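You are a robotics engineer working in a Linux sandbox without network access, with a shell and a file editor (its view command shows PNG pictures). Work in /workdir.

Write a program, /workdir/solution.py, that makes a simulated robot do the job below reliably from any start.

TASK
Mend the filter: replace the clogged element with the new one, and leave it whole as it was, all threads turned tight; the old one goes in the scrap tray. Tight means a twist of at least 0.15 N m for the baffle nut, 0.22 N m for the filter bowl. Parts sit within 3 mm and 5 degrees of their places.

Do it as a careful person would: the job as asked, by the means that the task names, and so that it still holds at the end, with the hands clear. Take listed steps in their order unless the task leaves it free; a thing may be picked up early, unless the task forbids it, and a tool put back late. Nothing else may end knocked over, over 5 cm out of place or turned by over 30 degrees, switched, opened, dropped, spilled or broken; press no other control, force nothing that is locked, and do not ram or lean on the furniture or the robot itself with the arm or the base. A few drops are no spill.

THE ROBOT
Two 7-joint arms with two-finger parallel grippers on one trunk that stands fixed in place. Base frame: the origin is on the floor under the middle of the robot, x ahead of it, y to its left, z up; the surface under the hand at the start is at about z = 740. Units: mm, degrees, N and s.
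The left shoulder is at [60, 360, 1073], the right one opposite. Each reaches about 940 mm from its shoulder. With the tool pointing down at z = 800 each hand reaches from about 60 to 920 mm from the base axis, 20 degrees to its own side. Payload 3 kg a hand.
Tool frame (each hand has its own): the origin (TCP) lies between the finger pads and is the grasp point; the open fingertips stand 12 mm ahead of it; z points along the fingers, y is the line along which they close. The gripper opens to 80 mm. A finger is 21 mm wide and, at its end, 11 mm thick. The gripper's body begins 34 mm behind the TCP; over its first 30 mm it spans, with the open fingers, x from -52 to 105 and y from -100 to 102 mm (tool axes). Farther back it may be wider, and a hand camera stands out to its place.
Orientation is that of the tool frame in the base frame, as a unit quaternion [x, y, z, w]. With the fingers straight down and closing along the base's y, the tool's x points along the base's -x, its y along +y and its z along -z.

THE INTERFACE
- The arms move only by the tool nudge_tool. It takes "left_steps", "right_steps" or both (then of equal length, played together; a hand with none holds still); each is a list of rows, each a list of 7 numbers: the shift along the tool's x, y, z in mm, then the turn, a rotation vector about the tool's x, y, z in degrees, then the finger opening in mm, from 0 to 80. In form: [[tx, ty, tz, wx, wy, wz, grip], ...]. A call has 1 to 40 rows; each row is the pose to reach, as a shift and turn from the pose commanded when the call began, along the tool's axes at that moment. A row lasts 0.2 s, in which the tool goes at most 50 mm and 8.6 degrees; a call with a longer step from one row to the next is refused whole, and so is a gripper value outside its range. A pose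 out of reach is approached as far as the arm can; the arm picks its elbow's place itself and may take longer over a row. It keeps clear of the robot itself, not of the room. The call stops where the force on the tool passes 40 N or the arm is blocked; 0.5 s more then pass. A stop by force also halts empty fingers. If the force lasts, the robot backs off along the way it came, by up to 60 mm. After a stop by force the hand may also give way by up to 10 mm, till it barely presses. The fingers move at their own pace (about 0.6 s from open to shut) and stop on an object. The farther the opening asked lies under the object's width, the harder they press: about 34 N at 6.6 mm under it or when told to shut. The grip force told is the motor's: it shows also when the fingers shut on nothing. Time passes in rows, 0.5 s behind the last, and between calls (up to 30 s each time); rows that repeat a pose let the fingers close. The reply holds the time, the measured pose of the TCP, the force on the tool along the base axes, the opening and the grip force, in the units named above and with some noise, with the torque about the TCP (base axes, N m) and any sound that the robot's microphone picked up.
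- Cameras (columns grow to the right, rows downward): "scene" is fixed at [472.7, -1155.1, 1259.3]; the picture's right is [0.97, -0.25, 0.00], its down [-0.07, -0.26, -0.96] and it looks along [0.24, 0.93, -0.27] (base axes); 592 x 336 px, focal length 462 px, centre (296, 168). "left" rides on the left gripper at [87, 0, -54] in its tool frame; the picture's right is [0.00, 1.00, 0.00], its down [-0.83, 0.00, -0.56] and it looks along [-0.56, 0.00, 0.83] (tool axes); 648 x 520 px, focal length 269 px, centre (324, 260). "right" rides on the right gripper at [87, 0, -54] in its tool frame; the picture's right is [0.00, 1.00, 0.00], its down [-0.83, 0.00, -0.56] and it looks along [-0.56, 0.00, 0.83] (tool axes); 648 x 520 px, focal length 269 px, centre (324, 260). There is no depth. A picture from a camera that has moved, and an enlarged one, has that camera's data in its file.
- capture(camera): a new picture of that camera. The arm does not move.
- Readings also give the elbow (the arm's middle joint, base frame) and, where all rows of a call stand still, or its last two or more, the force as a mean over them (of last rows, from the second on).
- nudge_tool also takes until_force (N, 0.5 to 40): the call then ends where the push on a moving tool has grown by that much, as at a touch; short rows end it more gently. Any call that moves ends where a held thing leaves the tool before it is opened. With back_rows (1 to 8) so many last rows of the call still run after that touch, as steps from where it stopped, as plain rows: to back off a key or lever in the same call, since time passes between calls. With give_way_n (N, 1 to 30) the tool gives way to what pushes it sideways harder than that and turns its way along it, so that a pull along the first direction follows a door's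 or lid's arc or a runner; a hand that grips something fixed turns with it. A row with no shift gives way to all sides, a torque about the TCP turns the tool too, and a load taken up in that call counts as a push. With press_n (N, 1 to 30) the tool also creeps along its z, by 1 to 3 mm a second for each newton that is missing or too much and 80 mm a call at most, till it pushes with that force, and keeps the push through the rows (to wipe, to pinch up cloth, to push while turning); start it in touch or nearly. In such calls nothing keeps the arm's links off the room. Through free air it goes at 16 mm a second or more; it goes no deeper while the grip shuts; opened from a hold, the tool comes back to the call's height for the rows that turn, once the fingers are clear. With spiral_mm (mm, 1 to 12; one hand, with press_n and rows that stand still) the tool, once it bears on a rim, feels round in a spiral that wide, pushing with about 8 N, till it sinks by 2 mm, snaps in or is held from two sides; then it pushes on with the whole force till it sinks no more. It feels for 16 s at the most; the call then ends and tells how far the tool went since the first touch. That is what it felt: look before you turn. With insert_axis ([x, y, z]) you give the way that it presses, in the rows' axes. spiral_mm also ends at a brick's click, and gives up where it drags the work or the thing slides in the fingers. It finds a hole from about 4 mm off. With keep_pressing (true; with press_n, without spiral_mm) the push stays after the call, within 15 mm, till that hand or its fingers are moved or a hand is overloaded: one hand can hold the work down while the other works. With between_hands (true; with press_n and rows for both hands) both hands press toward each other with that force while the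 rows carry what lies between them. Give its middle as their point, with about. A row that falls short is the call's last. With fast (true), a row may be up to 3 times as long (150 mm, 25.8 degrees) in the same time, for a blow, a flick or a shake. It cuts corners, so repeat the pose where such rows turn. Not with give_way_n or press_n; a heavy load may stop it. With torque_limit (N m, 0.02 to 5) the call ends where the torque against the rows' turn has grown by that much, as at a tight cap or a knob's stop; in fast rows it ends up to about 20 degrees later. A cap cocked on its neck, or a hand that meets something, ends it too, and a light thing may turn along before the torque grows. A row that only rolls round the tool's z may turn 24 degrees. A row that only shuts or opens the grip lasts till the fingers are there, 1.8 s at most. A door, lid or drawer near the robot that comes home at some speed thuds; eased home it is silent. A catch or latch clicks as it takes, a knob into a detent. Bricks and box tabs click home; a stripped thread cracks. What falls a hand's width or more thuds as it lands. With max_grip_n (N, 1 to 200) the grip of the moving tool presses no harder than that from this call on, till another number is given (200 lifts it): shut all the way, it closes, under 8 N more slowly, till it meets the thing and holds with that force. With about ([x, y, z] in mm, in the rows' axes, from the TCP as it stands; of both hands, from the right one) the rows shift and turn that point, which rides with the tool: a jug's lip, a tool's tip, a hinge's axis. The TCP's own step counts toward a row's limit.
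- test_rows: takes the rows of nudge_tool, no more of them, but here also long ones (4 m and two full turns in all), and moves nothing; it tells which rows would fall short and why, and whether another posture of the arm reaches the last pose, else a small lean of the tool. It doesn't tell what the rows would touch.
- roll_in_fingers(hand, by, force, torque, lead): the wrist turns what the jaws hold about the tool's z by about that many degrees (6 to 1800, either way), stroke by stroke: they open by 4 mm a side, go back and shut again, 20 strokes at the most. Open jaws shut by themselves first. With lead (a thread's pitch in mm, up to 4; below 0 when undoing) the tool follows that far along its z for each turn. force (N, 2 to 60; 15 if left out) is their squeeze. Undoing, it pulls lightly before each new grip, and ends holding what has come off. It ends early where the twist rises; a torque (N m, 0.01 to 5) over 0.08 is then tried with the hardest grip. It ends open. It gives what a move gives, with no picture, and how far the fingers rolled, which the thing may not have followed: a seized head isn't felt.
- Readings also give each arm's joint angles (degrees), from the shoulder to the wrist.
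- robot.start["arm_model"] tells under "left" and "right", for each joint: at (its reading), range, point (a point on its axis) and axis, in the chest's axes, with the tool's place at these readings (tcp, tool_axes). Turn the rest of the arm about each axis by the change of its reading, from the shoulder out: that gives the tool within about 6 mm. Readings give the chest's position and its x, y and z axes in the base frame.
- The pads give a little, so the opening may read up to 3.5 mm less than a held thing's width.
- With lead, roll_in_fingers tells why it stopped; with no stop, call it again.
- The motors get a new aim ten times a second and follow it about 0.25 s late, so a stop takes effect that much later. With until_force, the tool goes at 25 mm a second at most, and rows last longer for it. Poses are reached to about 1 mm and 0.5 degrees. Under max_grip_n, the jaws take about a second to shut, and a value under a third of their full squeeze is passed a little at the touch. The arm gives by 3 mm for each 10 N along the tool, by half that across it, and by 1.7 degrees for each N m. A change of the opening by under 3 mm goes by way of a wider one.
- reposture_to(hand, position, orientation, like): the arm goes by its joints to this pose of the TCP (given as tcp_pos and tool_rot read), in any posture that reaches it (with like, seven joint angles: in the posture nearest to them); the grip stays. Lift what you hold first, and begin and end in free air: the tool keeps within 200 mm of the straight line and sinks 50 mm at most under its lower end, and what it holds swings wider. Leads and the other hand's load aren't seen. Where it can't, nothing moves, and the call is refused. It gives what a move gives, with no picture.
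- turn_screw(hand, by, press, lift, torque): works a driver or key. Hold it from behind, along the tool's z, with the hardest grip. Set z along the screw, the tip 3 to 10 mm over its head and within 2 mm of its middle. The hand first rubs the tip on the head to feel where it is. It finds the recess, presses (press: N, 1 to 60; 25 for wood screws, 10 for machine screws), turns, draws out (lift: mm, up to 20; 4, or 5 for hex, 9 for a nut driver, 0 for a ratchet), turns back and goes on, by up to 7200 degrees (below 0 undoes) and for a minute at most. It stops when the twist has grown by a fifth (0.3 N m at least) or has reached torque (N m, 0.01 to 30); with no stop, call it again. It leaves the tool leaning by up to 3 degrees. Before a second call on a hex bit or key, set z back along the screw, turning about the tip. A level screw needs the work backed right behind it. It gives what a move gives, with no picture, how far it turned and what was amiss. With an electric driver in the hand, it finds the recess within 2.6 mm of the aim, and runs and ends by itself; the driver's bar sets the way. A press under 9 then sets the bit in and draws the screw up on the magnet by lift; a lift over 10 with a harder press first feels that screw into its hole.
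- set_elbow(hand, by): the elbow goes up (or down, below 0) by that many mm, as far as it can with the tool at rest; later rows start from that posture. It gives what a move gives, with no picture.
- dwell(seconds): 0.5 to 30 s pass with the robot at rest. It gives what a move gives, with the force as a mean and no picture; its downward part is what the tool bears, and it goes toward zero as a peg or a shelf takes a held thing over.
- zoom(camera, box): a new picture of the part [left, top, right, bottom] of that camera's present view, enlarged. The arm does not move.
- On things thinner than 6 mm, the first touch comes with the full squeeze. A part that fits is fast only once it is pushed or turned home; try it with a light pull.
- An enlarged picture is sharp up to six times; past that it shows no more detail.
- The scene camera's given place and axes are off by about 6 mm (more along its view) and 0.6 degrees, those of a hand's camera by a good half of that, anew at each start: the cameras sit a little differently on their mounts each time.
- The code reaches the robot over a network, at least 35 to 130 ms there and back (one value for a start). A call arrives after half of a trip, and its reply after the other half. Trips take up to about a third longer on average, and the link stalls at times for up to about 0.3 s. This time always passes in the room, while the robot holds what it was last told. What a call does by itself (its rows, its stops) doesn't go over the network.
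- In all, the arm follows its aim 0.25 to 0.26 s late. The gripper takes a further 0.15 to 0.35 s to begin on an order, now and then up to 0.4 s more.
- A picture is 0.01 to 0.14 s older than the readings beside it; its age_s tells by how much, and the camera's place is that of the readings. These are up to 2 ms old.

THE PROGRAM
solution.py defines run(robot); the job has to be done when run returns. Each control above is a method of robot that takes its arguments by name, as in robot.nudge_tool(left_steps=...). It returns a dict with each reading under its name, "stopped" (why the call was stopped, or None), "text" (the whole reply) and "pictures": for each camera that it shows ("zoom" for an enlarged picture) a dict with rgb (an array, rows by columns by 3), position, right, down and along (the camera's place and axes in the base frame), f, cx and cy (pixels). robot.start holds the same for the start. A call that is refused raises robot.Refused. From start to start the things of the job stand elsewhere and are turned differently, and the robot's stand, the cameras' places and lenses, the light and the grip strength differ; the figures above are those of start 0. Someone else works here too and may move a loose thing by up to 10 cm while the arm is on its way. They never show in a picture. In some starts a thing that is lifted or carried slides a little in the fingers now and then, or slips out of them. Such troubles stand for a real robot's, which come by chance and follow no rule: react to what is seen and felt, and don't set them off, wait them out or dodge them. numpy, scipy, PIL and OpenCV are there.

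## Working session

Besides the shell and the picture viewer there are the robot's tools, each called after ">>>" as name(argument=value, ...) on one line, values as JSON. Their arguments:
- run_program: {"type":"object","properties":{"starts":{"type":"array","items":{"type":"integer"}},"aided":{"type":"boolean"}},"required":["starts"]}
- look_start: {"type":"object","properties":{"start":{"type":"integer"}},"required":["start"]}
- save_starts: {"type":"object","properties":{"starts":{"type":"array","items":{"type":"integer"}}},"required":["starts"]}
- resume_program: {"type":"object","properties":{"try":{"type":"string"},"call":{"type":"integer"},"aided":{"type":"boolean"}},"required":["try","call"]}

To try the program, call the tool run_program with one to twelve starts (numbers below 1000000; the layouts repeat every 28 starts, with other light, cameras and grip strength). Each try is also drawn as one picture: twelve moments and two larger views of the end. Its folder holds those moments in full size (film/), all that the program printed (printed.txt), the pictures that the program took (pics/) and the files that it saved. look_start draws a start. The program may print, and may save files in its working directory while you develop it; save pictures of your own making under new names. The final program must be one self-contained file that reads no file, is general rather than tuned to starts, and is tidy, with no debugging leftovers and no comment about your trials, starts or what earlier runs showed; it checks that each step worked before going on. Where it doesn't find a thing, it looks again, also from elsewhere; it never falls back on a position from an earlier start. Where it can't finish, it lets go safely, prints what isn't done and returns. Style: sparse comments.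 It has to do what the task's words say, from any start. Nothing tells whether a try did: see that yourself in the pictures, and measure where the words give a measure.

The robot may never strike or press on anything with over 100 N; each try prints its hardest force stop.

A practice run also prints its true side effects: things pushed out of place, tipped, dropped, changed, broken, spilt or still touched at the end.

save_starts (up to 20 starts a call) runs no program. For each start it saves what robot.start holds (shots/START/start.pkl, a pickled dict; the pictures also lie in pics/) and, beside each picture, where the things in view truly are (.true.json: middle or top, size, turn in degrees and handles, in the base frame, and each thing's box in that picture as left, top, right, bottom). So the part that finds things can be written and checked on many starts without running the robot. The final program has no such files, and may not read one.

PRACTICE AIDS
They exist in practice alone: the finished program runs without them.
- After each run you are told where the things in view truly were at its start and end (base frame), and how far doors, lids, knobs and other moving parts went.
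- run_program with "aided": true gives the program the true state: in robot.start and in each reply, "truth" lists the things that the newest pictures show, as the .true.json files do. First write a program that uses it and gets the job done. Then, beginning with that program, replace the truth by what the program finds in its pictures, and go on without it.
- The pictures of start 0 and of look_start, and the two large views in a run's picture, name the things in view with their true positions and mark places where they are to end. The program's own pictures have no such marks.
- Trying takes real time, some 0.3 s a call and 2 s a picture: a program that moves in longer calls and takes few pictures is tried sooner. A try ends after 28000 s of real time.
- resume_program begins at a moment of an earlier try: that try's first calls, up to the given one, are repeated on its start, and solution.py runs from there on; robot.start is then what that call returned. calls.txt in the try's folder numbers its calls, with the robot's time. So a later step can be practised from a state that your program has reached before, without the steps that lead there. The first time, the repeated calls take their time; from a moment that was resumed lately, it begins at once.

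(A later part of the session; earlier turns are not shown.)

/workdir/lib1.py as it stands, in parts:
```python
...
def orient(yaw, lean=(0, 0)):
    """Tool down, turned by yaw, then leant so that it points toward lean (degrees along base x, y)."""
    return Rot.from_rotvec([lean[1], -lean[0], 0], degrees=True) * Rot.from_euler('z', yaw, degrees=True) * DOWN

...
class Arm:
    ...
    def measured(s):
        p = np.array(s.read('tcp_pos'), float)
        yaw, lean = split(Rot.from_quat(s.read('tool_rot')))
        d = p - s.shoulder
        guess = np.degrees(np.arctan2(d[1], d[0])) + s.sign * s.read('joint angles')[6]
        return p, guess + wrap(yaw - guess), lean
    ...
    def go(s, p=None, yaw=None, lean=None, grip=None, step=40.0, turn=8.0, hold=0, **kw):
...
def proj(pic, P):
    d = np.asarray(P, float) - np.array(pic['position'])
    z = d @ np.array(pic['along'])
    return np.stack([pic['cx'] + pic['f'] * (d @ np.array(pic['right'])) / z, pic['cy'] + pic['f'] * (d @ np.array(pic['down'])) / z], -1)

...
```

>>> run_program(starts=[0,2,3,7,9,10,13,16,18,19,20,26], aided=true)

```text
start 0: the program ran to its end; ended at 24 s after 21 calls; force stops 0; side effects: none; picture: runs/012_start0/film.png
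truly, at the start (base frame, mm): new element middle [690.0, -162.0, 764.0], turned -51.0 degrees; baffle nut middle [730.0, -90.0, 852.0], turned -90.0 degrees; filter bowl middle [730.0, -90.0, 847.0], turned -90.0 degrees; bowl guard middle [730.0, -90.0, 834.0], turned -90.0 degrees; clogged element middle [730.0, -90.0, 824.0], turned -90.0 degrees; flt scrap top [830.0, 100.0, 744.0], turned -90.0 degrees; spares block middle [674.0, -205.0, 751.0], turned -130.0 degrees; front cap middle [689.0, -485.0, 766.0], turned -90.0 degrees; scrap tray middle [830.0, 100.0, 755.0], turned -90.0 degrees; black barrel middle [802.0, -473.0, 809.0], turned 0.0 degrees; buffer ring middle [695.0, -555.0, 766.0], turned 0.0 degrees; barrel board middle [740.0, -510.0, 752.0], turned -90.0 degrees
truly, at the end (base frame, mm): new element middle [690.0, -162.0, 764.0], turned -51.0 degrees; baffle nut middle [730.0, -90.0, 852.0], turned -90.0 degrees; filter bowl middle [730.0, -90.0, 847.0], turned -90.0 degrees; bowl guard middle [730.0, -90.0, 834.0], turned -90.0 degrees; clogged element middle [730.0, -90.0, 824.0], turned -90.0 degrees; flt scrap top [830.0, 100.0, 744.0], turned -90.0 degrees; spares block middle [674.0, -205.0, 751.0], turned -130.0 degrees; scrap tray middle [830.0, 100.0, 755.0], turned -90.0 degrees; leaflet middle [1055.0, -79.0, 873.0], turned -74.0 degrees; black barrel middle [802.0, -473.0, 809.0], turned 0.0 degrees; front cap middle [689.0, -485.0, 766.0], turned -90.0 degrees

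start 2: the program ran to its end; ended at 23 s after 21 calls; force stops 0; side effects: none; picture: runs/012_start2/film.png
truly, at the start (base frame, mm): new element middle [794.0, -71.0, 758.0], turned 174.0 degrees; baffle nut middle [730.0, -40.0, 852.0], turned -90.0 degrees; filter bowl middle [730.0, -40.0, 847.0], turned -90.0 degrees; bowl guard middle [730.0, -40.0, 834.0], turned -90.0 degrees; clogged element middle [730.0, -40.0, 824.0], turned -90.0 degrees; flt scrap top [830.0, 150.0, 744.0], turned -90.0 degrees
truly, at the end (base frame, mm): new element middle [794.0, -71.0, 758.0], turned 174.0 degrees; baffle nut middle [730.0, -40.0, 852.0], turned -90.0 degrees; filter bowl middle [730.0, -40.0, 847.0], turned -90.0 degrees; bowl guard middle [730.0, -40.0, 834.0], turned -90.0 degrees; clogged element middle [730.0, -40.0, 824.0], turned -90.0 degrees; flt scrap top [830.0, 150.0, 744.0], turned -90.0 degrees; spares block middle [820.0, -220.0, 751.0], turned -90.0 degrees; scrap tray middle [830.0, 150.0, 755.0], turned -90.0 degrees; leaflet middle [1066.0, -107.0, 873.0], turned -81.0 degrees; black barrel middle [802.0, -423.0, 809.0], turned 0.0 degrees; front cap middle [689.0, -435.0, 766.0], turned -90.0 degrees

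start 3: the program ran to its end; ended at 23 s after 21 calls; force stops 0; side effects: none; picture: runs/012_start3/film.png
truly, at the start (base frame, mm): new element middle [888.0, -249.0, 758.0], turned 47.0 degrees; baffle nut middle [730.0, -40.0, 852.0], turned -90.0 degrees; filter bowl middle [730.0, -40.0, 847.0], turned -90.0 degrees; bowl guard middle [730.0, -40.0, 834.0], turned -90.0 degrees; clogged element middle [730.0, -40.0, 824.0], turned -90.0 degrees; flt scrap top [830.0, 150.0, 744.0], turned -90.0 degrees; scrap tray middle [830.0, 150.0, 755.0], turned -90.0 degrees
truly, at the end (base frame, mm): new element middle [888.0, -249.0, 758.0], turned 47.0 degrees; baffle nut middle [730.0, -40.0, 852.0], turned -90.0 degrees; filter bowl middle [730.0, -40.0, 847.0], turned -90.0 degrees; bowl guard middle [730.0, -40.0, 834.0], turned -90.0 degrees; clogged element middle [730.0, -40.0, 824.0], turned -90.0 degrees; flt scrap top [830.0, 150.0, 744.0], turned -90.0 degrees; spares block middle [820.0, -220.0, 751.0], turned -90.0 degrees; scrap tray middle [830.0, 150.0, 755.0], turned -90.0 degrees; leaflet middle [1094.0, 4.0, 873.0], turned -90.0 degrees; black barrel middle [802.0, -423.0, 809.0], turned 0.0 degrees; front cap middle [689.0, -435.0, 766.0], turned -90.0 degrees

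start 7: the program ran to its end; ended at 22 s after 21 calls; force stops 0; side effects: none; picture: runs/012_start7/film.png
truly, at the start (base frame, mm): new element middle [907.0, -214.0, 758.0], turned -90.0 degrees; baffle nut middle [730.0, 10.0, 852.0], turned -90.0 degrees; filter bowl middle [730.0, 10.0, 847.0], turned -90.0 degrees; bowl guard middle [730.0, 10.0, 834.0], turned -90.0 degrees; clogged element middle [730.0, 10.0, 824.0], turned -90.0 degrees; flt scrap top [830.0, 200.0, 744.0], turned -90.0 degrees; front cap middle [689.0, -385.0, 766.0], turned -90.0 degrees; black barrel middle [802.0, -373.0, 809.0], turned 0.0 degrees; buffer ring middle [695.0, -455.0, 766.0], turned 0.0 degrees; barrel board middle [740.0, -410.0, 752.0], turned -90.0 degrees; piston rod middle [802.0, -452.0, 843.0], turned 0.0 degrees; spares block middle [820.0, -170.0, 751.0], turned -90.0 degrees
truly, at the end (base frame, mm): new element middle [907.0, -214.0, 758.0], turned -90.0 degrees; baffle nut middle [730.0, 10.0, 852.0], turned -90.0 degrees; filter bowl middle [730.0, 10.0, 847.0], turned -90.0 degrees; bowl guard middle [730.0, 10.0, 834.0], turned -90.0 degrees; clogged element middle [730.0, 10.0, 824.0], turned -90.0 degrees; flt scrap top [830.0, 200.0, 744.0], turned -90.0 degrees; spares block middle [820.0, -170.0, 751.0], turned -90.0 degrees; scrap tray middle [830.0, 200.0, 755.0], turned -90.0 degrees; leaflet middle [1060.0, -31.0, 873.0], turned -96.0 degrees; black barrel middle [802.0, -373.0, 809.0], turned 0.0 degrees; front cap middle [689.0, -385.0, 766.0], turned -90.0 degrees

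start 9: the program ran to its end; ended at 23 s after 21 calls; force stops 0; side effects: none; picture: runs/012_start9/film.png
truly, at the start (base frame, mm): new element middle [741.0, -171.0, 758.0], turned 120.0 degrees; baffle nut middle [730.0, -90.0, 852.0], turned -90.0 degrees; filter bowl middle [730.0, -90.0, 847.0], turned -90.0 degrees; bowl guard middle [730.0, -90.0, 834.0], turned -90.0 degrees; clogged element middle [730.0, -90.0, 824.0], turned -90.0 degrees; flt scrap top [830.0, 100.0, 744.0], turned -90.0 degrees; scrap tray middle [830.0, 100.0, 755.0], turned -90.0 degrees
truly, at the end (base frame, mm): new element middle [741.0, -171.0, 758.0], turned 120.0 degrees; baffle nut middle [730.0, -90.0, 852.0], turned -90.0 degrees; filter bowl middle [730.0, -90.0, 847.0], turned -90.0 degrees; bowl guard middle [730.0, -90.0, 834.0], turned -90.0 degrees; clogged element middle [730.0, -90.0, 824.0], turned -90.0 degrees; flt scrap top [830.0, 100.0, 744.0], turned -90.0 degrees; spares block middle [820.0, -270.0, 751.0], turned -90.0 degrees; scrap tray middle [830.0, 100.0, 755.0], turned -90.0 degrees; leaflet middle [1047.0, -205.0, 873.0], turned -80.0 degrees; black barrel middle [802.0, -473.0, 809.0], turned 0.0 degrees; front cap middle [689.0, -485.0, 766.0], turned -90.0 degrees

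start 10: the program ran to its end; ended at 24 s after 21 calls; force stops 0; side effects: none; picture: runs/012_start10/film.png
truly, at the start (base frame, mm): new element middle [810.0, -181.0, 772.0], turned 45.0 degrees; baffle nut middle [730.0, -90.0, 852.0], turned -90.0 degrees; filter bowl middle [730.0, -90.0, 847.0], turned -90.0 degrees; bowl guard middle [730.0, -90.0, 834.0], turned -90.0 degrees; clogged element middle [730.0, -90.0, 824.0], turned -90.0 degrees; flt scrap top [830.0, 100.0, 744.0], turned -90.0 degrees; front cap middle [689.0, -485.0, 766.0], turned -90.0 degrees; black barrel middle [802.0, -473.0, 809.0], turned 0.0 degrees; buffer ring middle [695.0, -555.0, 766.0], turned 0.0 degrees; barrel board middle [740.0, -510.0, 752.0], turned -90.0 degrees; piston rod middle [802.0, -552.0, 843.0], turned 0.0 degrees
truly, at the end (base frame, mm): new element middle [810.0, -181.0, 772.0], turned 45.0 degrees; baffle nut middle [730.0, -90.0, 852.0], turned -90.0 degrees; filter bowl middle [730.0, -90.0, 847.0], turned -90.0 degrees; bowl guard middle [730.0, -90.0, 834.0], turned -90.0 degrees; clogged element middle [730.0, -90.0, 824.0], turned -90.0 degrees; flt scrap top [830.0, 100.0, 744.0], turned -90.0 degrees; spares block middle [837.0, -151.0, 751.0], turned -80.0 degrees; scrap tray middle [830.0, 100.0, 755.0], turned -90.0 degrees; leaflet middle [1030.0, -114.0, 873.0], turned -95.0 degrees; black barrel middle [802.0, -473.0, 809.0], turned 0.0 degrees; front cap middle [689.0, -485.0, 766.0], turned -90.0 degrees

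start 13: the program ran to its end; ended at 22 s after 21 calls; force stops 0; side effects: none; picture: runs/012_start13/film.png
truly, at the start (base frame, mm): new element middle [652.0, -104.0, 752.0], turned 80.0 degrees; baffle nut middle [730.0, -90.0, 852.0], turned -90.0 degrees; filter bowl middle [730.0, -90.0, 847.0], turned -90.0 degrees; bowl guard middle [730.0, -90.0, 834.0], turned -90.0 degrees; clogged element middle [730.0, -90.0, 824.0], turned -90.0 degrees; flt scrap top [830.0, 100.0, 744.0], turned -90.0 degrees; front cap middle [689.0, -485.0, 766.0], turned -90.0 degrees; black barrel middle [802.0, -473.0, 809.0], turned 0.0 degrees; scrap tray middle [830.0, 100.0, 755.0], turned -90.0 degrees; spares block middle [820.0, -270.0, 751.0], turned -90.0 degrees
truly, at the end (base frame, mm): new element middle [652.0, -104.0, 752.0], turned 80.0 degrees; baffle nut middle [730.0, -90.0, 852.0], turned -90.0 degrees; filter bowl middle [730.0, -90.0, 847.0], turned -90.0 degrees; bowl guard middle [730.0, -90.0, 834.0], turned -90.0 degrees; clogged element middle [730.0, -90.0, 824.0], turned -90.0 degrees; flt scrap top [830.0, 100.0, 744.0], turned -90.0 degrees; spares block middle [820.0, -270.0, 751.0], turned -90.0 degrees; scrap tray middle [830.0, 100.0, 755.0], turned -90.0 degrees; leaflet middle [1022.0, -88.0, 873.0], turned -93.0 degrees; black barrel middle [802.0, -473.0, 809.0], turned 0.0 degrees; front cap middle [689.0, -485.0, 766.0], turned -90.0 degrees

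start 16: the program ran to its end; ended at 23 s after 21 calls; force stops 0; side effects: none; picture: runs/012_start16/film.png
truly, at the start (base frame, mm): new element middle [651.0, -177.0, 752.0], turned -111.0 degrees; baffle nut middle [730.0, -40.0, 852.0], turned -90.0 degrees; filter bowl middle [730.0, -40.0, 847.0], turned -90.0 degrees; bowl guard middle [730.0, -40.0, 834.0], turned -90.0 degrees; clogged element middle [730.0, -40.0, 824.0], turned -90.0 degrees; flt scrap top [830.0, 150.0, 744.0], turned -90.0 degrees; spares block middle [722.0, -194.0, 751.0], turned -116.0 degrees; front cap middle [689.0, -435.0, 766.0], turned -90.0 degrees
truly, at the end (base frame, mm): new element middle [651.0, -177.0, 752.0], turned -111.0 degrees; baffle nut middle [730.0, -40.0, 852.0], turned -90.0 degrees; filter bowl middle [730.0, -40.0, 847.0], turned -90.0 degrees; bowl guard middle [730.0, -40.0, 834.0], turned -90.0 degrees; clogged element middle [730.0, -40.0, 824.0], turned -90.0 degrees; flt scrap top [830.0, 150.0, 744.0], turned -90.0 degrees; spares block middle [722.0, -194.0, 751.0], turned -116.0 degrees; scrap tray middle [830.0, 150.0, 755.0], turned -90.0 degrees; leaflet middle [1056.0, -24.0, 873.0], turned -95.0 degrees; black barrel middle [802.0, -423.0, 809.0], turned 0.0 degrees; front cap middle [689.0, -435.0, 766.0], turned -90.0 degrees

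start 18: the program ran to its end; ended at 24 s after 21 calls; force stops 0; side effects: none; picture: runs/012_start18/film.png
truly, at the start (base frame, mm): new element middle [803.0, -263.0, 758.0], turned 34.0 degrees; baffle nut middle [730.0, 10.0, 852.0], turned -90.0 degrees; filter bowl middle [730.0, 10.0, 847.0], turned -90.0 degrees; bowl guard middle [730.0, 10.0, 834.0], turned -90.0 degrees; clogged element middle [730.0, 10.0, 824.0], turned -90.0 degrees; flt scrap top [830.0, 200.0, 744.0], turned -90.0 degrees; front cap middle [689.0, -385.0, 766.0], turned -90.0 degrees; black barrel middle [802.0, -373.0, 809.0], turned 0.0 degrees; buffer ring middle [695.0, -455.0, 766.0], turned 0.0 degrees; barrel board middle [740.0, -410.0, 752.0], turned -90.0 degrees; piston rod middle [802.0, -452.0, 843.0], turned 0.0 degrees; rear cap middle [693.0, -580.0, 837.0], turned -90.0 degrees; spares block middle [820.0, -170.0, 751.0], turned -90.0 degrees
truly, at the end (base frame, mm): new element middle [803.0, -263.0, 758.0], turned 34.0 degrees; baffle nut middle [730.0, 10.0, 852.0], turned -90.0 degrees; filter bowl middle [730.0, 10.0, 847.0], turned -90.0 degrees; bowl guard middle [730.0, 10.0, 834.0], turned -90.0 degrees; clogged element middle [730.0, 10.0, 824.0], turned -90.0 degrees; flt scrap top [830.0, 200.0, 744.0], turned -90.0 degrees; spares block middle [820.0, -170.0, 751.0], turned -90.0 degrees; scrap tray middle [830.0, 200.0, 755.0], turned -90.0 degrees; leaflet middle [1068.0, 83.0, 873.0], turned -85.0 degrees; black barrel middle [802.0, -373.0, 809.0], turned 0.0 degrees; front cap middle [689.0, -385.0, 766.0], turned -90.0 degrees

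start 19: the program ran to its end; ended at 23 s after 21 calls; force stops 0; side effects: none; picture: runs/012_start19/film.png
truly, at the start (base frame, mm): new element middle [708.0, 105.0, 758.0], turned 164.0 degrees; baffle nut middle [730.0, 10.0, 852.0], turned -90.0 degrees; filter bowl middle [730.0, 10.0, 847.0], turned -90.0 degrees; bowl guard middle [730.0, 10.0, 834.0], turned -90.0 degrees; clogged element middle [730.0, 10.0, 824.0], turned -90.0 degrees; flt scrap top [830.0, -36.0, 744.0], turned -93.0 degrees; black barrel middle [802.0, -373.0, 809.0], turned 0.0 degrees; front cap middle [689.0, -385.0, 766.0], turned -90.0 degrees; piston rod middle [802.0, -452.0, 843.0], turned 0.0 degrees; buffer ring middle [695.0, -455.0, 766.0], turned 0.0 degrees; barrel board middle [740.0, -410.0, 752.0], turned -90.0 degrees; spares block middle [820.0, -170.0, 751.0], turned -90.0 degrees; scrap tray middle [830.0, -36.0, 755.0], turned -93.0 degrees; rear cap middle [693.0, -580.0, 837.0], turned -90.0 degrees
truly, at the end (base frame, mm): new element middle [708.0, 105.0, 758.0], turned 164.0 degrees; baffle nut middle [730.0, 10.0, 852.0], turned -90.0 degrees; filter bowl middle [730.0, 10.0, 847.0], turned -90.0 degrees; bowl guard middle [730.0, 10.0, 834.0], turned -90.0 degrees; clogged element middle [730.0, 10.0, 824.0], turned -90.0 degrees; flt scrap top [830.0, -36.0, 744.0], turned -93.0 degrees; scrap tray middle [830.0, -36.0, 755.0], turned -93.0 degrees; spares block middle [820.0, -170.0, 751.0], turned -90.0 degrees; leaflet middle [1088.0, 96.0, 873.0], turned -91.0 degrees; black barrel middle [802.0, -373.0, 809.0], turned 0.0 degrees; front cap middle [689.0, -385.0, 766.0], turned -90.0 degrees

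start 20: the program ran to its end; ended at 23 s after 21 calls; force stops 0; side effects: none; picture: runs/012_start20/film.png
truly, at the start (base frame, mm): new element middle [685.0, -62.0, 758.0], turned -23.0 degrees; baffle nut middle [730.0, -140.0, 852.0], turned -90.0 degrees; filter bowl middle [730.0, -140.0, 847.0], turned -90.0 degrees; bowl guard middle [730.0, -140.0, 834.0], turned -90.0 degrees; clogged element middle [730.0, -140.0, 824.0], turned -90.0 degrees; flt scrap top [830.0, 50.0, 744.0], turned -90.0 degrees; front cap middle [689.0, -535.0, 766.0], turned -90.0 degrees; black barrel middle [802.0, -523.0, 809.0], turned 0.0 degrees; spares block middle [820.0, -320.0, 751.0], turned -90.0 degrees
truly, at the end (base frame, mm): new element middle [685.0, -62.0, 758.0], turned -23.0 degrees; baffle nut middle [730.0, -140.0, 852.0], turned -90.0 degrees; filter bowl middle [730.0, -140.0, 847.0], turned -90.0 degrees; bowl guard middle [730.0, -140.0, 834.0], turned -90.0 degrees; clogged element middle [730.0, -140.0, 824.0], turned -90.0 degrees; flt scrap top [830.0, 50.0, 744.0], turned -90.0 degrees; spares block middle [820.0, -320.0, 751.0], turned -90.0 degrees; scrap tray middle [830.0, 50.0, 755.0], turned -90.0 degrees; leaflet middle [1072.0, -70.0, 873.0], turned -75.0 degrees; black barrel middle [802.0, -523.0, 809.0], turned 0.0 degrees; front cap middle [689.0, -535.0, 766.0], turned -90.0 degrees

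start 26: the program ran to its end; ended at 23 s after 21 calls; force stops 0; side effects: none; picture: runs/012_start26/film.png
truly, at the start (base frame, mm): new element middle [731.0, -207.0, 772.0], turned -38.0 degrees; baffle nut middle [730.0, -90.0, 852.0], turned -90.0 degrees; filter bowl middle [730.0, -90.0, 847.0], turned -90.0 degrees; bowl guard middle [730.0, -90.0, 834.0], turned -90.0 degrees; clogged element middle [730.0, -90.0, 824.0], turned -90.0 degrees; flt scrap top [830.0, 100.0, 744.0], turned -90.0 degrees; front cap middle [689.0, -485.0, 766.0], turned -90.0 degrees; black barrel middle [802.0, -473.0, 809.0], turned 0.0 degrees; spares block middle [754.0, -233.0, 751.0], turned -113.0 degrees; buffer ring middle [695.0, -555.0, 766.0], turned 0.0 degrees; barrel board middle [740.0, -510.0, 752.0], turned -90.0 degrees; piston rod middle [802.0, -552.0, 843.0], turned 0.0 degrees
truly, at the end (base frame, mm): new element middle [731.0, -207.0, 772.0], turned -38.0 degrees; baffle nut middle [730.0, -90.0, 852.0], turned -90.0 degrees; filter bowl middle [730.0, -90.0, 847.0], turned -90.0 degrees; bowl guard middle [730.0, -90.0, 834.0], turned -90.0 degrees; clogged element middle [730.0, -90.0, 824.0], turned -90.0 degrees; flt scrap top [830.0, 100.0, 744.0], turned -90.0 degrees; spares block middle [754.0, -233.0, 751.0], turned -113.0 degrees; scrap tray middle [830.0, 100.0, 755.0], turned -90.0 degrees; leaflet middle [1048.0, -85.0, 873.0], turned -75.0 degrees; black barrel middle [802.0, -473.0, 809.0], turned 0.0 degrees; front cap middle [689.0, -485.0, 766.0], turned -90.0 degrees
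```

```bash
cd /workdir; ls runs; df -h . | tail -1
```

```text
003_start1
004_start1
005_start1
006_start1
007_start1
008_start1
009_start1
010_start1
011_start1
012_start0
012_start10
012_start13
012_start16
012_start18
012_start19
012_start2
012_start20
012_start26
012_start3
012_start7
012_start9
/dev/vda        252G  1.9G   80G   3% /
```

```bash
cd /workdir; cat > dv.py <<'E'
import pickle,glob,numpy as np,cv2
def load(s): return pickle.load(open(glob.glob(f'runs/012_start{s}/**/views.pkl',recursive=True)[0],'rb'))
STARTS=[0,2,3,7,9,10,13,16,18,19,20,26]
def sheet(ims,out,cols,scale=1.0,labels=None):
    ims=[i if i.ndim==3 else np.dstack([i]*3) for i in ims]
    ims=[(np.clip(i,0,1)*255).astype(np.uint8) if i.dtype!=np.uint8 else i for i in ims]
    ims=[cv2.resize(i,None,fx=scale,fy=scale,interpolation=cv2.INTER_AREA if scale<1 else cv2.INTER_CUBIC) for i in ims]
    h=max(i.shape[0] for i in ims);w=max(i.shape[1] for i in ims)
    M=np.zeros((((len(ims)+cols-1)//cols)*h,cols*w,3),np.uint8)
    for k,i in enumerate(ims):
        r,c=divmod(k,cols);M[r*h:r*h+i.shape[0],c*w:c*w+i.shape[1]]=i[...,::-1]
        if labels: cv2.putText(M,str(labels[k]),(c*w+3,r*h+14),cv2.FONT_HERSHEY_SIMPLEX,0.45,(0,255,255),1)
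    cv2.imwrite(out,M)
E
python3 -c "
from dv import *
v=load(0); v=[x for x in v if x[0] in('s1','s2','s3','s4','c-60','c60','c180','c180z','s1z')]
sheet([x[2]['rgb'] for x in v],'/tmp/a.png',3,0.85,[x[0] for x in v])
print([t for t in v[0][3] if t['name']=='leaflet'])"
```

```text
[]
```

View /tmp/a.png

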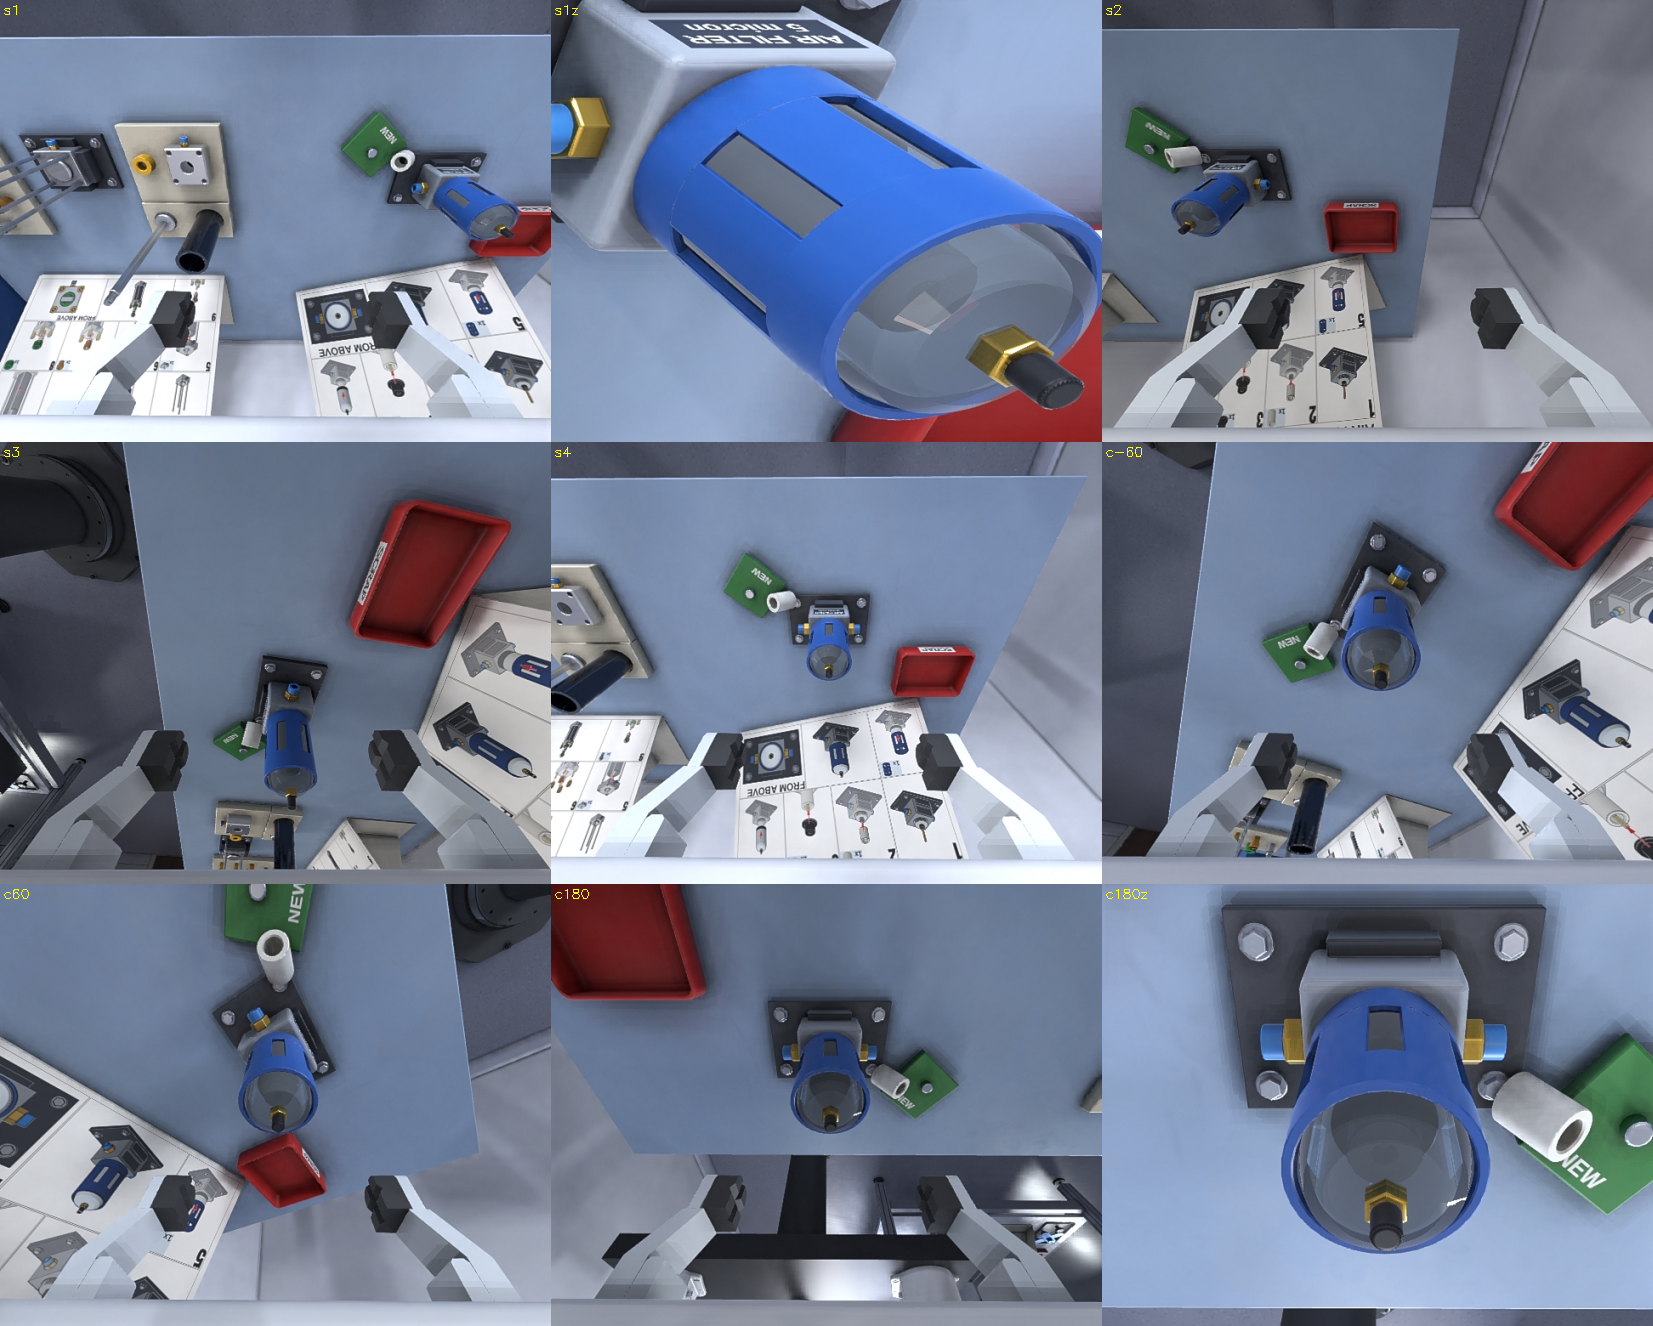

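```bash
cd /workdir; cat > /tmp/c.py <<'E'
import sys; sys.path.insert(0,'/workdir')
from dv import *
from lib1 import proj
np.set_printoptions(precision=2,suppress=True,linewidth=220)
def samp(pic,P):
    uv=proj(pic,P); H,W=pic['rgb'].shape[:2]
    ok=(uv[:,0]>0)&(uv[:,0]<W-1)&(uv[:,1]>0)&(uv[:,1]<H-1)&((np.array(P)-pic['position'])@pic['along']>0)
    return pic['rgb'][uv[ok,1].astype(int),uv[ok,0].astype(int)].astype(float)+2
def ch(c): 
    l=np.log(c); return np.stack([l[...,0]-l[...,1],l[...,2]-l[...,1],l.mean(-1)],-1)
for s in STARTS:
    V=load(s); T={}
    for x in V:
        for t in x[3]: T[t['name']]=t
    F=np.array(T['bowl guard']['centre'])
    for tag,side,pic,tr,_ in V:
        if (tag,side) not in(('start','scene'),('s2','left'),('s4','right'),('c180','right')): continue
        g=np.mgrid[580:900:8,-350:250:8].reshape(2,-1).T+[0,F[1]]; c=ch(samp(pic,np.c_[g,np.full(len(g),740)]))
        m=np.median(c,0); ok=np.linalg.norm(c[:,:2]-m[:2],axis=1)<0.08
        def obj(C,r,h):
            rng=np.random.default_rng(0); P=np.array(C)+rng.uniform(-1,1,(300,3))*[r,r,h]
            q=samp(pic,P)
            return np.median(ch(q)-m,0) if len(q) else None
        if s in (0,2,3,7,9,10,19): print(s,tag,side,'tab',m,'sd',c[ok].std(0),'guard',obj(F+[0,0,-28] if side!='scene' else F,18,8),'new',obj(T['new element']['centre'],8,10),'tray',obj(T['scrap tray']['centre'],30,5),'blk',obj(T['spares block']['centre'],20,3))
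print(T['leaflet'])
E
python3 /tmp/c.py; python3 -c "
from dv import *
ims=[];lab=[]
for s in STARTS:
    v=[x for x in load(s) if x[0]=='s4'][0]; ims.append(v[2]['rgb'][:400]); lab.append(s)
sheet(ims,'/tmp/a.png',4,0.7,lab)"
```

```text
0 start scene tab [-0.08  0.2   4.78] sd [0.02 0.01 0.2 ] guard [-0.34  0.42 -0.55] new [ 0.12 -0.2  -0.08] tray [ 1.27 -0.14 -0.95] blk [-0.36 -0.55 -0.66]
0 s2 left tab [-0.12  0.17  4.71] sd [0.02 0.01 0.21] guard [-0.44  0.5  -0.72] new [ 0.12 -0.15  0.09] tray [ 1.34 -0.17 -0.98] blk [-0.47 -0.67 -0.73]
0 s4 right tab [-0.14  0.2   4.97] sd [0.01 0.01 0.17] guard [-0.41  0.45 -0.35] new [ 0.11 -0.17  0.39] tray [ 1.32 -0.15 -0.95] blk [-0.4  -0.63 -0.63]
0 c180 right tab [-0.14  0.2   4.8 ] sd [0.02 0.02 0.23] guard [-0.26  0.4  -0.69] new [ 0.12 -0.15  0.01] tray [ 1.34 -0.15 -0.99] blk [-0.37 -0.57 -0.64]
2 start scene tab [-0.14  0.16  4.72] sd [0.02 0.02 0.22] guard [-0.36  0.46 -0.65] new [ 0.04 -0.03 -0.37] tray [ 0.72 -0.04 -0.8 ] blk [-0.49 -0.72 -0.61]
2 s2 left tab [-0.11  0.15  4.92] sd [0.01 0.02 0.23] guard [-0.35  0.52 -0.91] new [-0.07  0.35 -0.94] tray [ 1.2  -0.17 -0.81] blk [-0.47 -0.67 -0.63]
2 s4 right tab [-0.09  0.14  4.88] sd [0.02 0.02 0.21] guard [-0.37  0.51 -0.68] new [ 0.01  0.02 -0.38] tray [ 1.37 -0.14 -0.97] blk [-0.46 -0.65 -0.56]
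2 c180 right tab [-0.1   0.14  4.7 ] sd [0.02 0.03 0.23] guard [-0.23  0.39 -0.73] new [ 0.1  -0.12 -0.82] tray [ 1.39 -0.11 -0.95] blk [-0.42 -0.64 -0.49]
3 start scene tab [-0.12  0.19  4.76] sd [0.02 0.02 0.22] guard [-0.29  0.38 -0.43] new [ 0.09 -0.13  0.22] tray [-0.4   0.48 -0.49] blk [-0.49 -0.7  -0.67]
3 s2 left tab [-0.11  0.17  5.03] sd [0.01 0.01 0.21] guard [-0.44  0.5  -0.65] new [ 0.07 -0.13  0.21] tray [ 1.23 -0.17 -0.93] blk [-0.45 -0.66 -0.62]
3 s4 right tab [-0.12  0.17  4.84] sd [0.02 0.02 0.19] guard [-0.44  0.51 -0.49] new [ 0.07 -0.12  0.09] tray [ 1.37 -0.14 -1.02] blk [-0.47 -0.67 -0.69]
3 c180 right tab [-0.12  0.17  4.76] sd [0.02 0.03 0.23] guard [-0.27  0.41 -0.73] new None tray [ 1.34 -0.13 -0.91] blk [-0.43 -0.65 -0.51]
7 start scene tab [-0.17  0.2   4.72] sd [0.01 0.02 0.24] guard [-0.31  0.43 -0.37] new [ 0.09 -0.12  0.04] tray [-0.41  0.47 -0.51] blk [-0.46 -0.65 -0.68]
7 s2 left tab [-0.07  0.14  4.87] sd [0.02 0.01 0.19] guard [-0.41  0.5  -0.71] new [ 0.09 -0.12  0.06] tray [ 1.28 -0.17 -0.9 ] blk [-0.4  -0.52 -0.68]
7 s4 right tab [-0.2   0.22  4.8 ] sd [0.01 0.02 0.19] guard [-0.41  0.47 -0.42] new [ 0.08 -0.13  0.06] tray [ 1.33 -0.14 -0.92] blk [-0.48 -0.68 -0.74]
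7 c180 right tab [-0.2   0.22  4.79] sd [0.02 0.02 0.21] guard [-0.21  0.36 -0.74] new None tray [ 1.27 -0.13 -0.86] blk [-0.44 -0.66 -0.67]
9 start scene tab [-0.13  0.17  4.75] sd [0.02 0.02 0.24] guard [-0.37  0.49 -0.66] new [ 0.09 -0.12  0.13] tray [ 0.04  0.19 -0.64] blk [-0.46 -0.63 -0.58]
9 s2 left tab [-0.1   0.15  4.77] sd [0.02 0.02 0.23] guard [-0.42  0.56 -0.98] new [-0.11  0.28 -0.56] tray [ 1.22 -0.18 -0.86] blk [-0.47 -0.64 -0.64]
9 s4 right tab [-0.1   0.14  5.02] sd [0.02 0.02 0.2 ] guard [-0.35  0.5  -0.65] new [ 0.11 -0.14  0.05] tray [ 1.33 -0.14 -0.97] blk [-0.44 -0.65 -0.56]
9 c180 right tab [-0.1   0.14  4.91] sd [0.02 0.03 0.23] guard [-0.24  0.4  -0.7 ] new [ 0.12 -0.16 -0.27] tray [ 1.34 -0.12 -0.88] blk [-0.41 -0.62 -0.43]
10 start scene tab [-0.13  0.2   4.92] sd [0.02 0.02 0.22] guard [-0.4   0.48 -0.52] new [ 0.09 -0.13  0.27] tray [ 1.35 -0.15 -1.01] blk [-0.13 -0.33 -0.45]
10 s2 left tab [-0.08  0.17  4.93] sd [0.01 0.01 0.2 ] guard [-0.45  0.53 -0.8 ] new [ 0.02 -0.01 -0.48] tray [ 1.24 -0.17 -0.92] blk [-0.45 -0.64 -0.8 ]
10 s4 right tab [-0.1   0.19  4.79] sd [0.02 0.02 0.19] guard [-0.25  0.41 -0.53] new [ 0.1  -0.16  0.09] tray [ 1.38 -0.13 -1.02] blk [-0.45 -0.65 -0.78]
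10 c180 right tab [-0.1   0.19  4.91] sd [0.02 0.03 0.2 ] guard [-0.04  0.12 -0.69] new [ 0.08 -0.17 -0.15] tray [ 1.3  -0.12 -0.92] blk [-0.29 -0.56 -0.6 ]
19 start scene tab [-0.04  0.15  4.6 ] sd [0.02 0.02 0.21] guard [-0.3   0.43 -0.41] new [ 0.1  -0.16 -0.04] tray [ 1.37 -0.15 -1.06] blk [-0.44 -0.64 -0.66]
19 s2 left tab [-0.12  0.18  4.72] sd [0.01 0.01 0.19] guard [-0.45  0.49 -0.73] new [ 0.13 -0.18 -0.03] tray [ 1.25 -0.21 -0.9 ] blk [-0.48 -0.68 -0.73]
19 s4 right tab [-0.11  0.19  4.71] sd [0.02 0.02 0.18] guard [-0.4   0.47 -0.44] new [ 0.13 -0.18  0.06] tray [ 1.24 -0.17 -0.89] blk [-0.47 -0.68 -0.72]
19 c180 right tab [-0.11  0.18  4.64] sd [0.02 0.02 0.19] guard [-0.1   0.38 -0.76] new [ 0.12 -0.17 -0.17] tray [ 1.11 -0.18 -0.75] blk [-0.45 -0.66 -0.67]
{'name': 'leaflet', 'centre': [1048.0, -85.0, 873.0], 'size': [420.0, 193.0, 265.0], 'yaw': -75.0, 'tilt': 0, 'foot_top_z': [740.0, 1005.0]}
```

View /tmp/a.png

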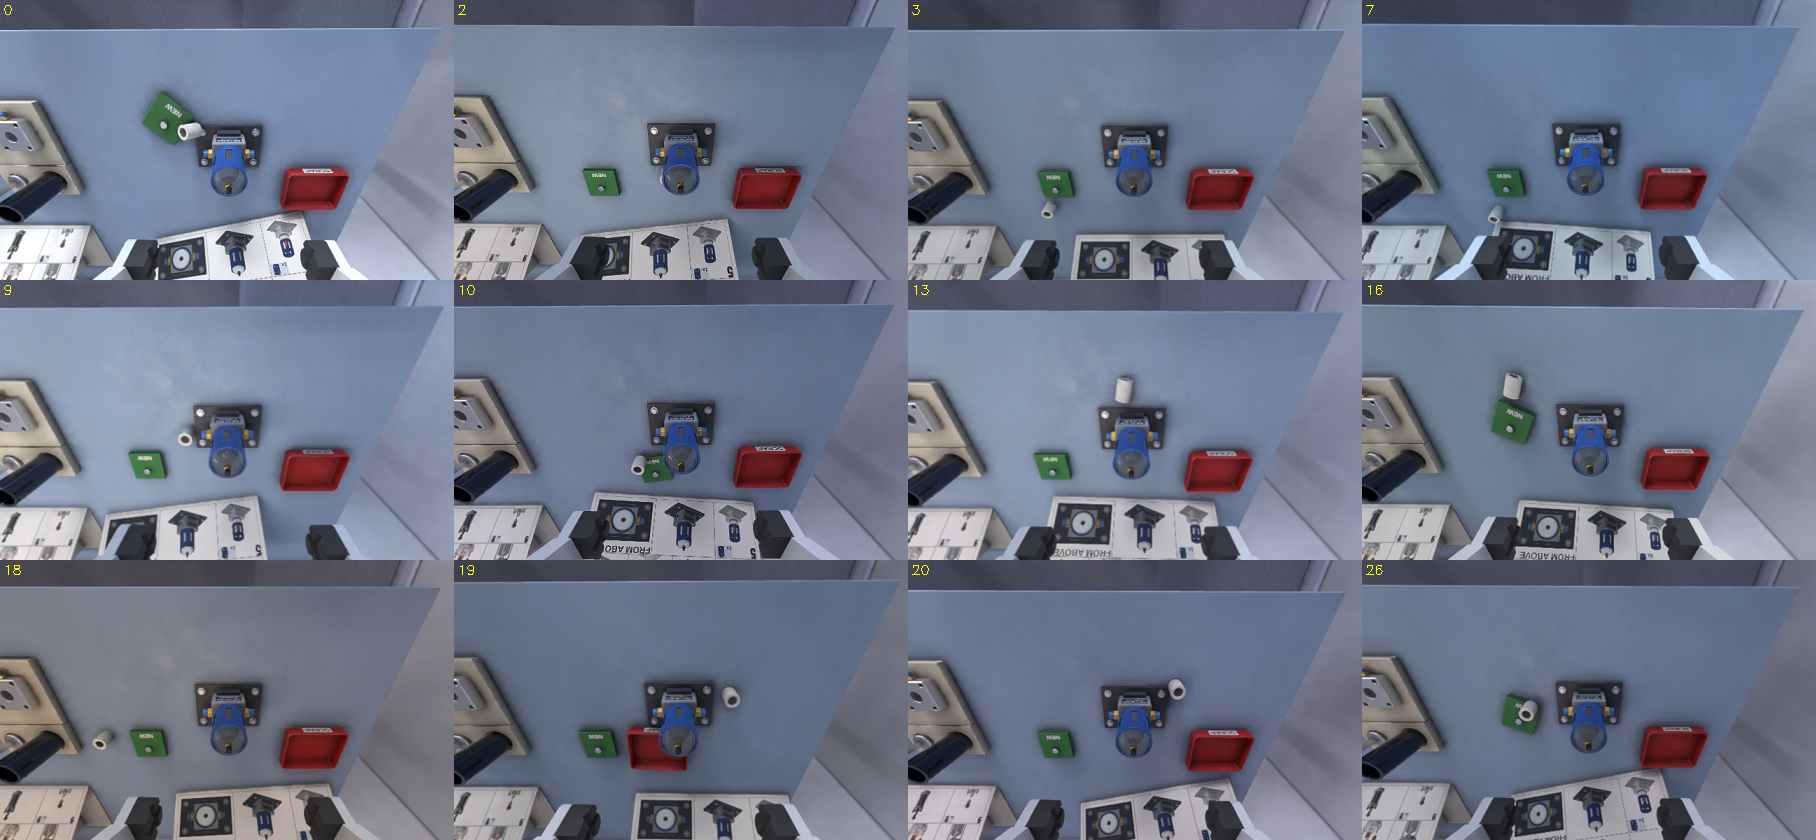

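```bash
cd /workdir; cat > e10.py <<'E'
import pickle
def run(robot):
    R = Arm(robot, 'right'); L = Arm(robot, 'left')
    sc=robot.start['pictures']['scene']; c=np.array(sc['position']); print(c)
    P=np.array([680,-250,930.]); d=P-c; az=np.degrees(np.arctan2(d[1],d[0])); out=[]
    for yaw,g in ((az-90,80),(az,80),(az,27)):
        R.go(P,yaw=yaw,grip=g,hold=3); u,v=proj(sc,P+[0,0,55]); h=100*sc['f']/np.linalg.norm(d)
        v=max(v,h)
        rep=robot.zoom(camera='scene',box=[int(u-h*1.76),int(v-h),int(u+h*1.76),int(v+h)])
        out.append((rep['pictures']['zoom'],R.measured()))
    pickle.dump(out,open('hand.pkl','wb'))
E
cat lib1.py e10.py > solution.py
```

```text
(no output)
```

>>> run_program(starts=[26])

```text
start 26: the program ran to its end; ended at 8 s after 6 calls; force stops 0; side effects: none; picture: runs/013_start26/film.png
truly, at the start (base frame, mm): new element middle [731.0, -207.0, 772.0], turned -38.0 degrees; baffle nut middle [730.0, -90.0, 852.0], turned -90.0 degrees; filter bowl middle [730.0, -90.0, 847.0], turned -90.0 degrees; bowl guard middle [730.0, -90.0, 834.0], turned -90.0 degrees; clogged element middle [730.0, -90.0, 824.0], turned -90.0 degrees; flt scrap top [830.0, 100.0, 744.0], turned -90.0 degrees; front cap middle [689.0, -485.0, 766.0], turned -90.0 degrees; black barrel middle [802.0, -473.0, 809.0], turned 0.0 degrees; spares block middle [754.0, -233.0, 751.0], turned -113.0 degrees; buffer ring middle [695.0, -555.0, 766.0], turned 0.0 degrees; barrel board middle [740.0, -510.0, 752.0], turned -90.0 degrees; piston rod middle [802.0, -552.0, 843.0], turned 0.0 degrees
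truly, at the end (base frame, mm): new element middle [731.0, -207.0, 772.0], turned -38.0 degrees; baffle nut middle [730.0, -90.0, 852.0], turned -90.0 degrees; filter bowl middle [730.0, -90.0, 847.0], turned -90.0 degrees; bowl guard middle [730.0, -90.0, 834.0], turned -90.0 degrees; clogged element middle [730.0, -90.0, 824.0], turned -90.0 degrees; flt scrap top [830.0, 100.0, 744.0], turned -90.0 degrees; spares block middle [754.0, -233.0, 751.0], turned -113.0 degrees; black barrel middle [802.0, -473.0, 809.0], turned 0.0 degrees; barrel board middle [740.0, -510.0, 752.0], turned -90.0 degrees; leaflet middle [1048.0, -85.0, 873.0], turned -75.0 degrees; scrap tray middle [830.0, 100.0, 755.0], turned -90.0 degrees
[ 675.9 -840.5 1277.1]
```

```bash
cd /workdir; cat > /tmp/h.py <<'E'
import sys; sys.path.insert(0,'/workdir')
from dv import *
from lib1 import *
out=pickle.load(open(glob.glob('runs/013_start26/**/hand.pkl',recursive=True)[0],'rb'))
ims=[]
for k,(pic,(p,yaw,lean)) in enumerate(out):
    R=orient(yaw,lean); a,z=np.meshgrid(np.arange(-140,140,0.4),np.arange(-160,30,0.4))
    P=np.zeros(a.shape+(3,)); P[...,0 if k==0 else 1]=a; P[...,2]=z
    uv=proj(pic,p+R.apply(P.reshape(-1,3))).reshape(a.shape+(2,)).astype(np.float32)
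    im=cv2.remap(pic['rgb'],uv[...,0],uv[...,1],cv2.INTER_CUBIC)
    for x in range(-140,140,20):
        c=int((x+140)/.4); im[::4,c]=(255,0,0); cv2.putText(im,str(x),(c,470),0,.35,(255,255,0))
    for x in range(-160,30,20):
        c=int((x+160)/.4); im[c,::4]=(255,0,0); cv2.putText(im,str(x),(0,c),0,.35,(255,255,0))
    ims.append(im)
sheet(ims,'/tmp/a.png',2,1.15)
E
python3 /tmp/h.py; cat runs/013_start26/printed.txt
```

```text
[ 675.9 -840.5 1277.1]
```

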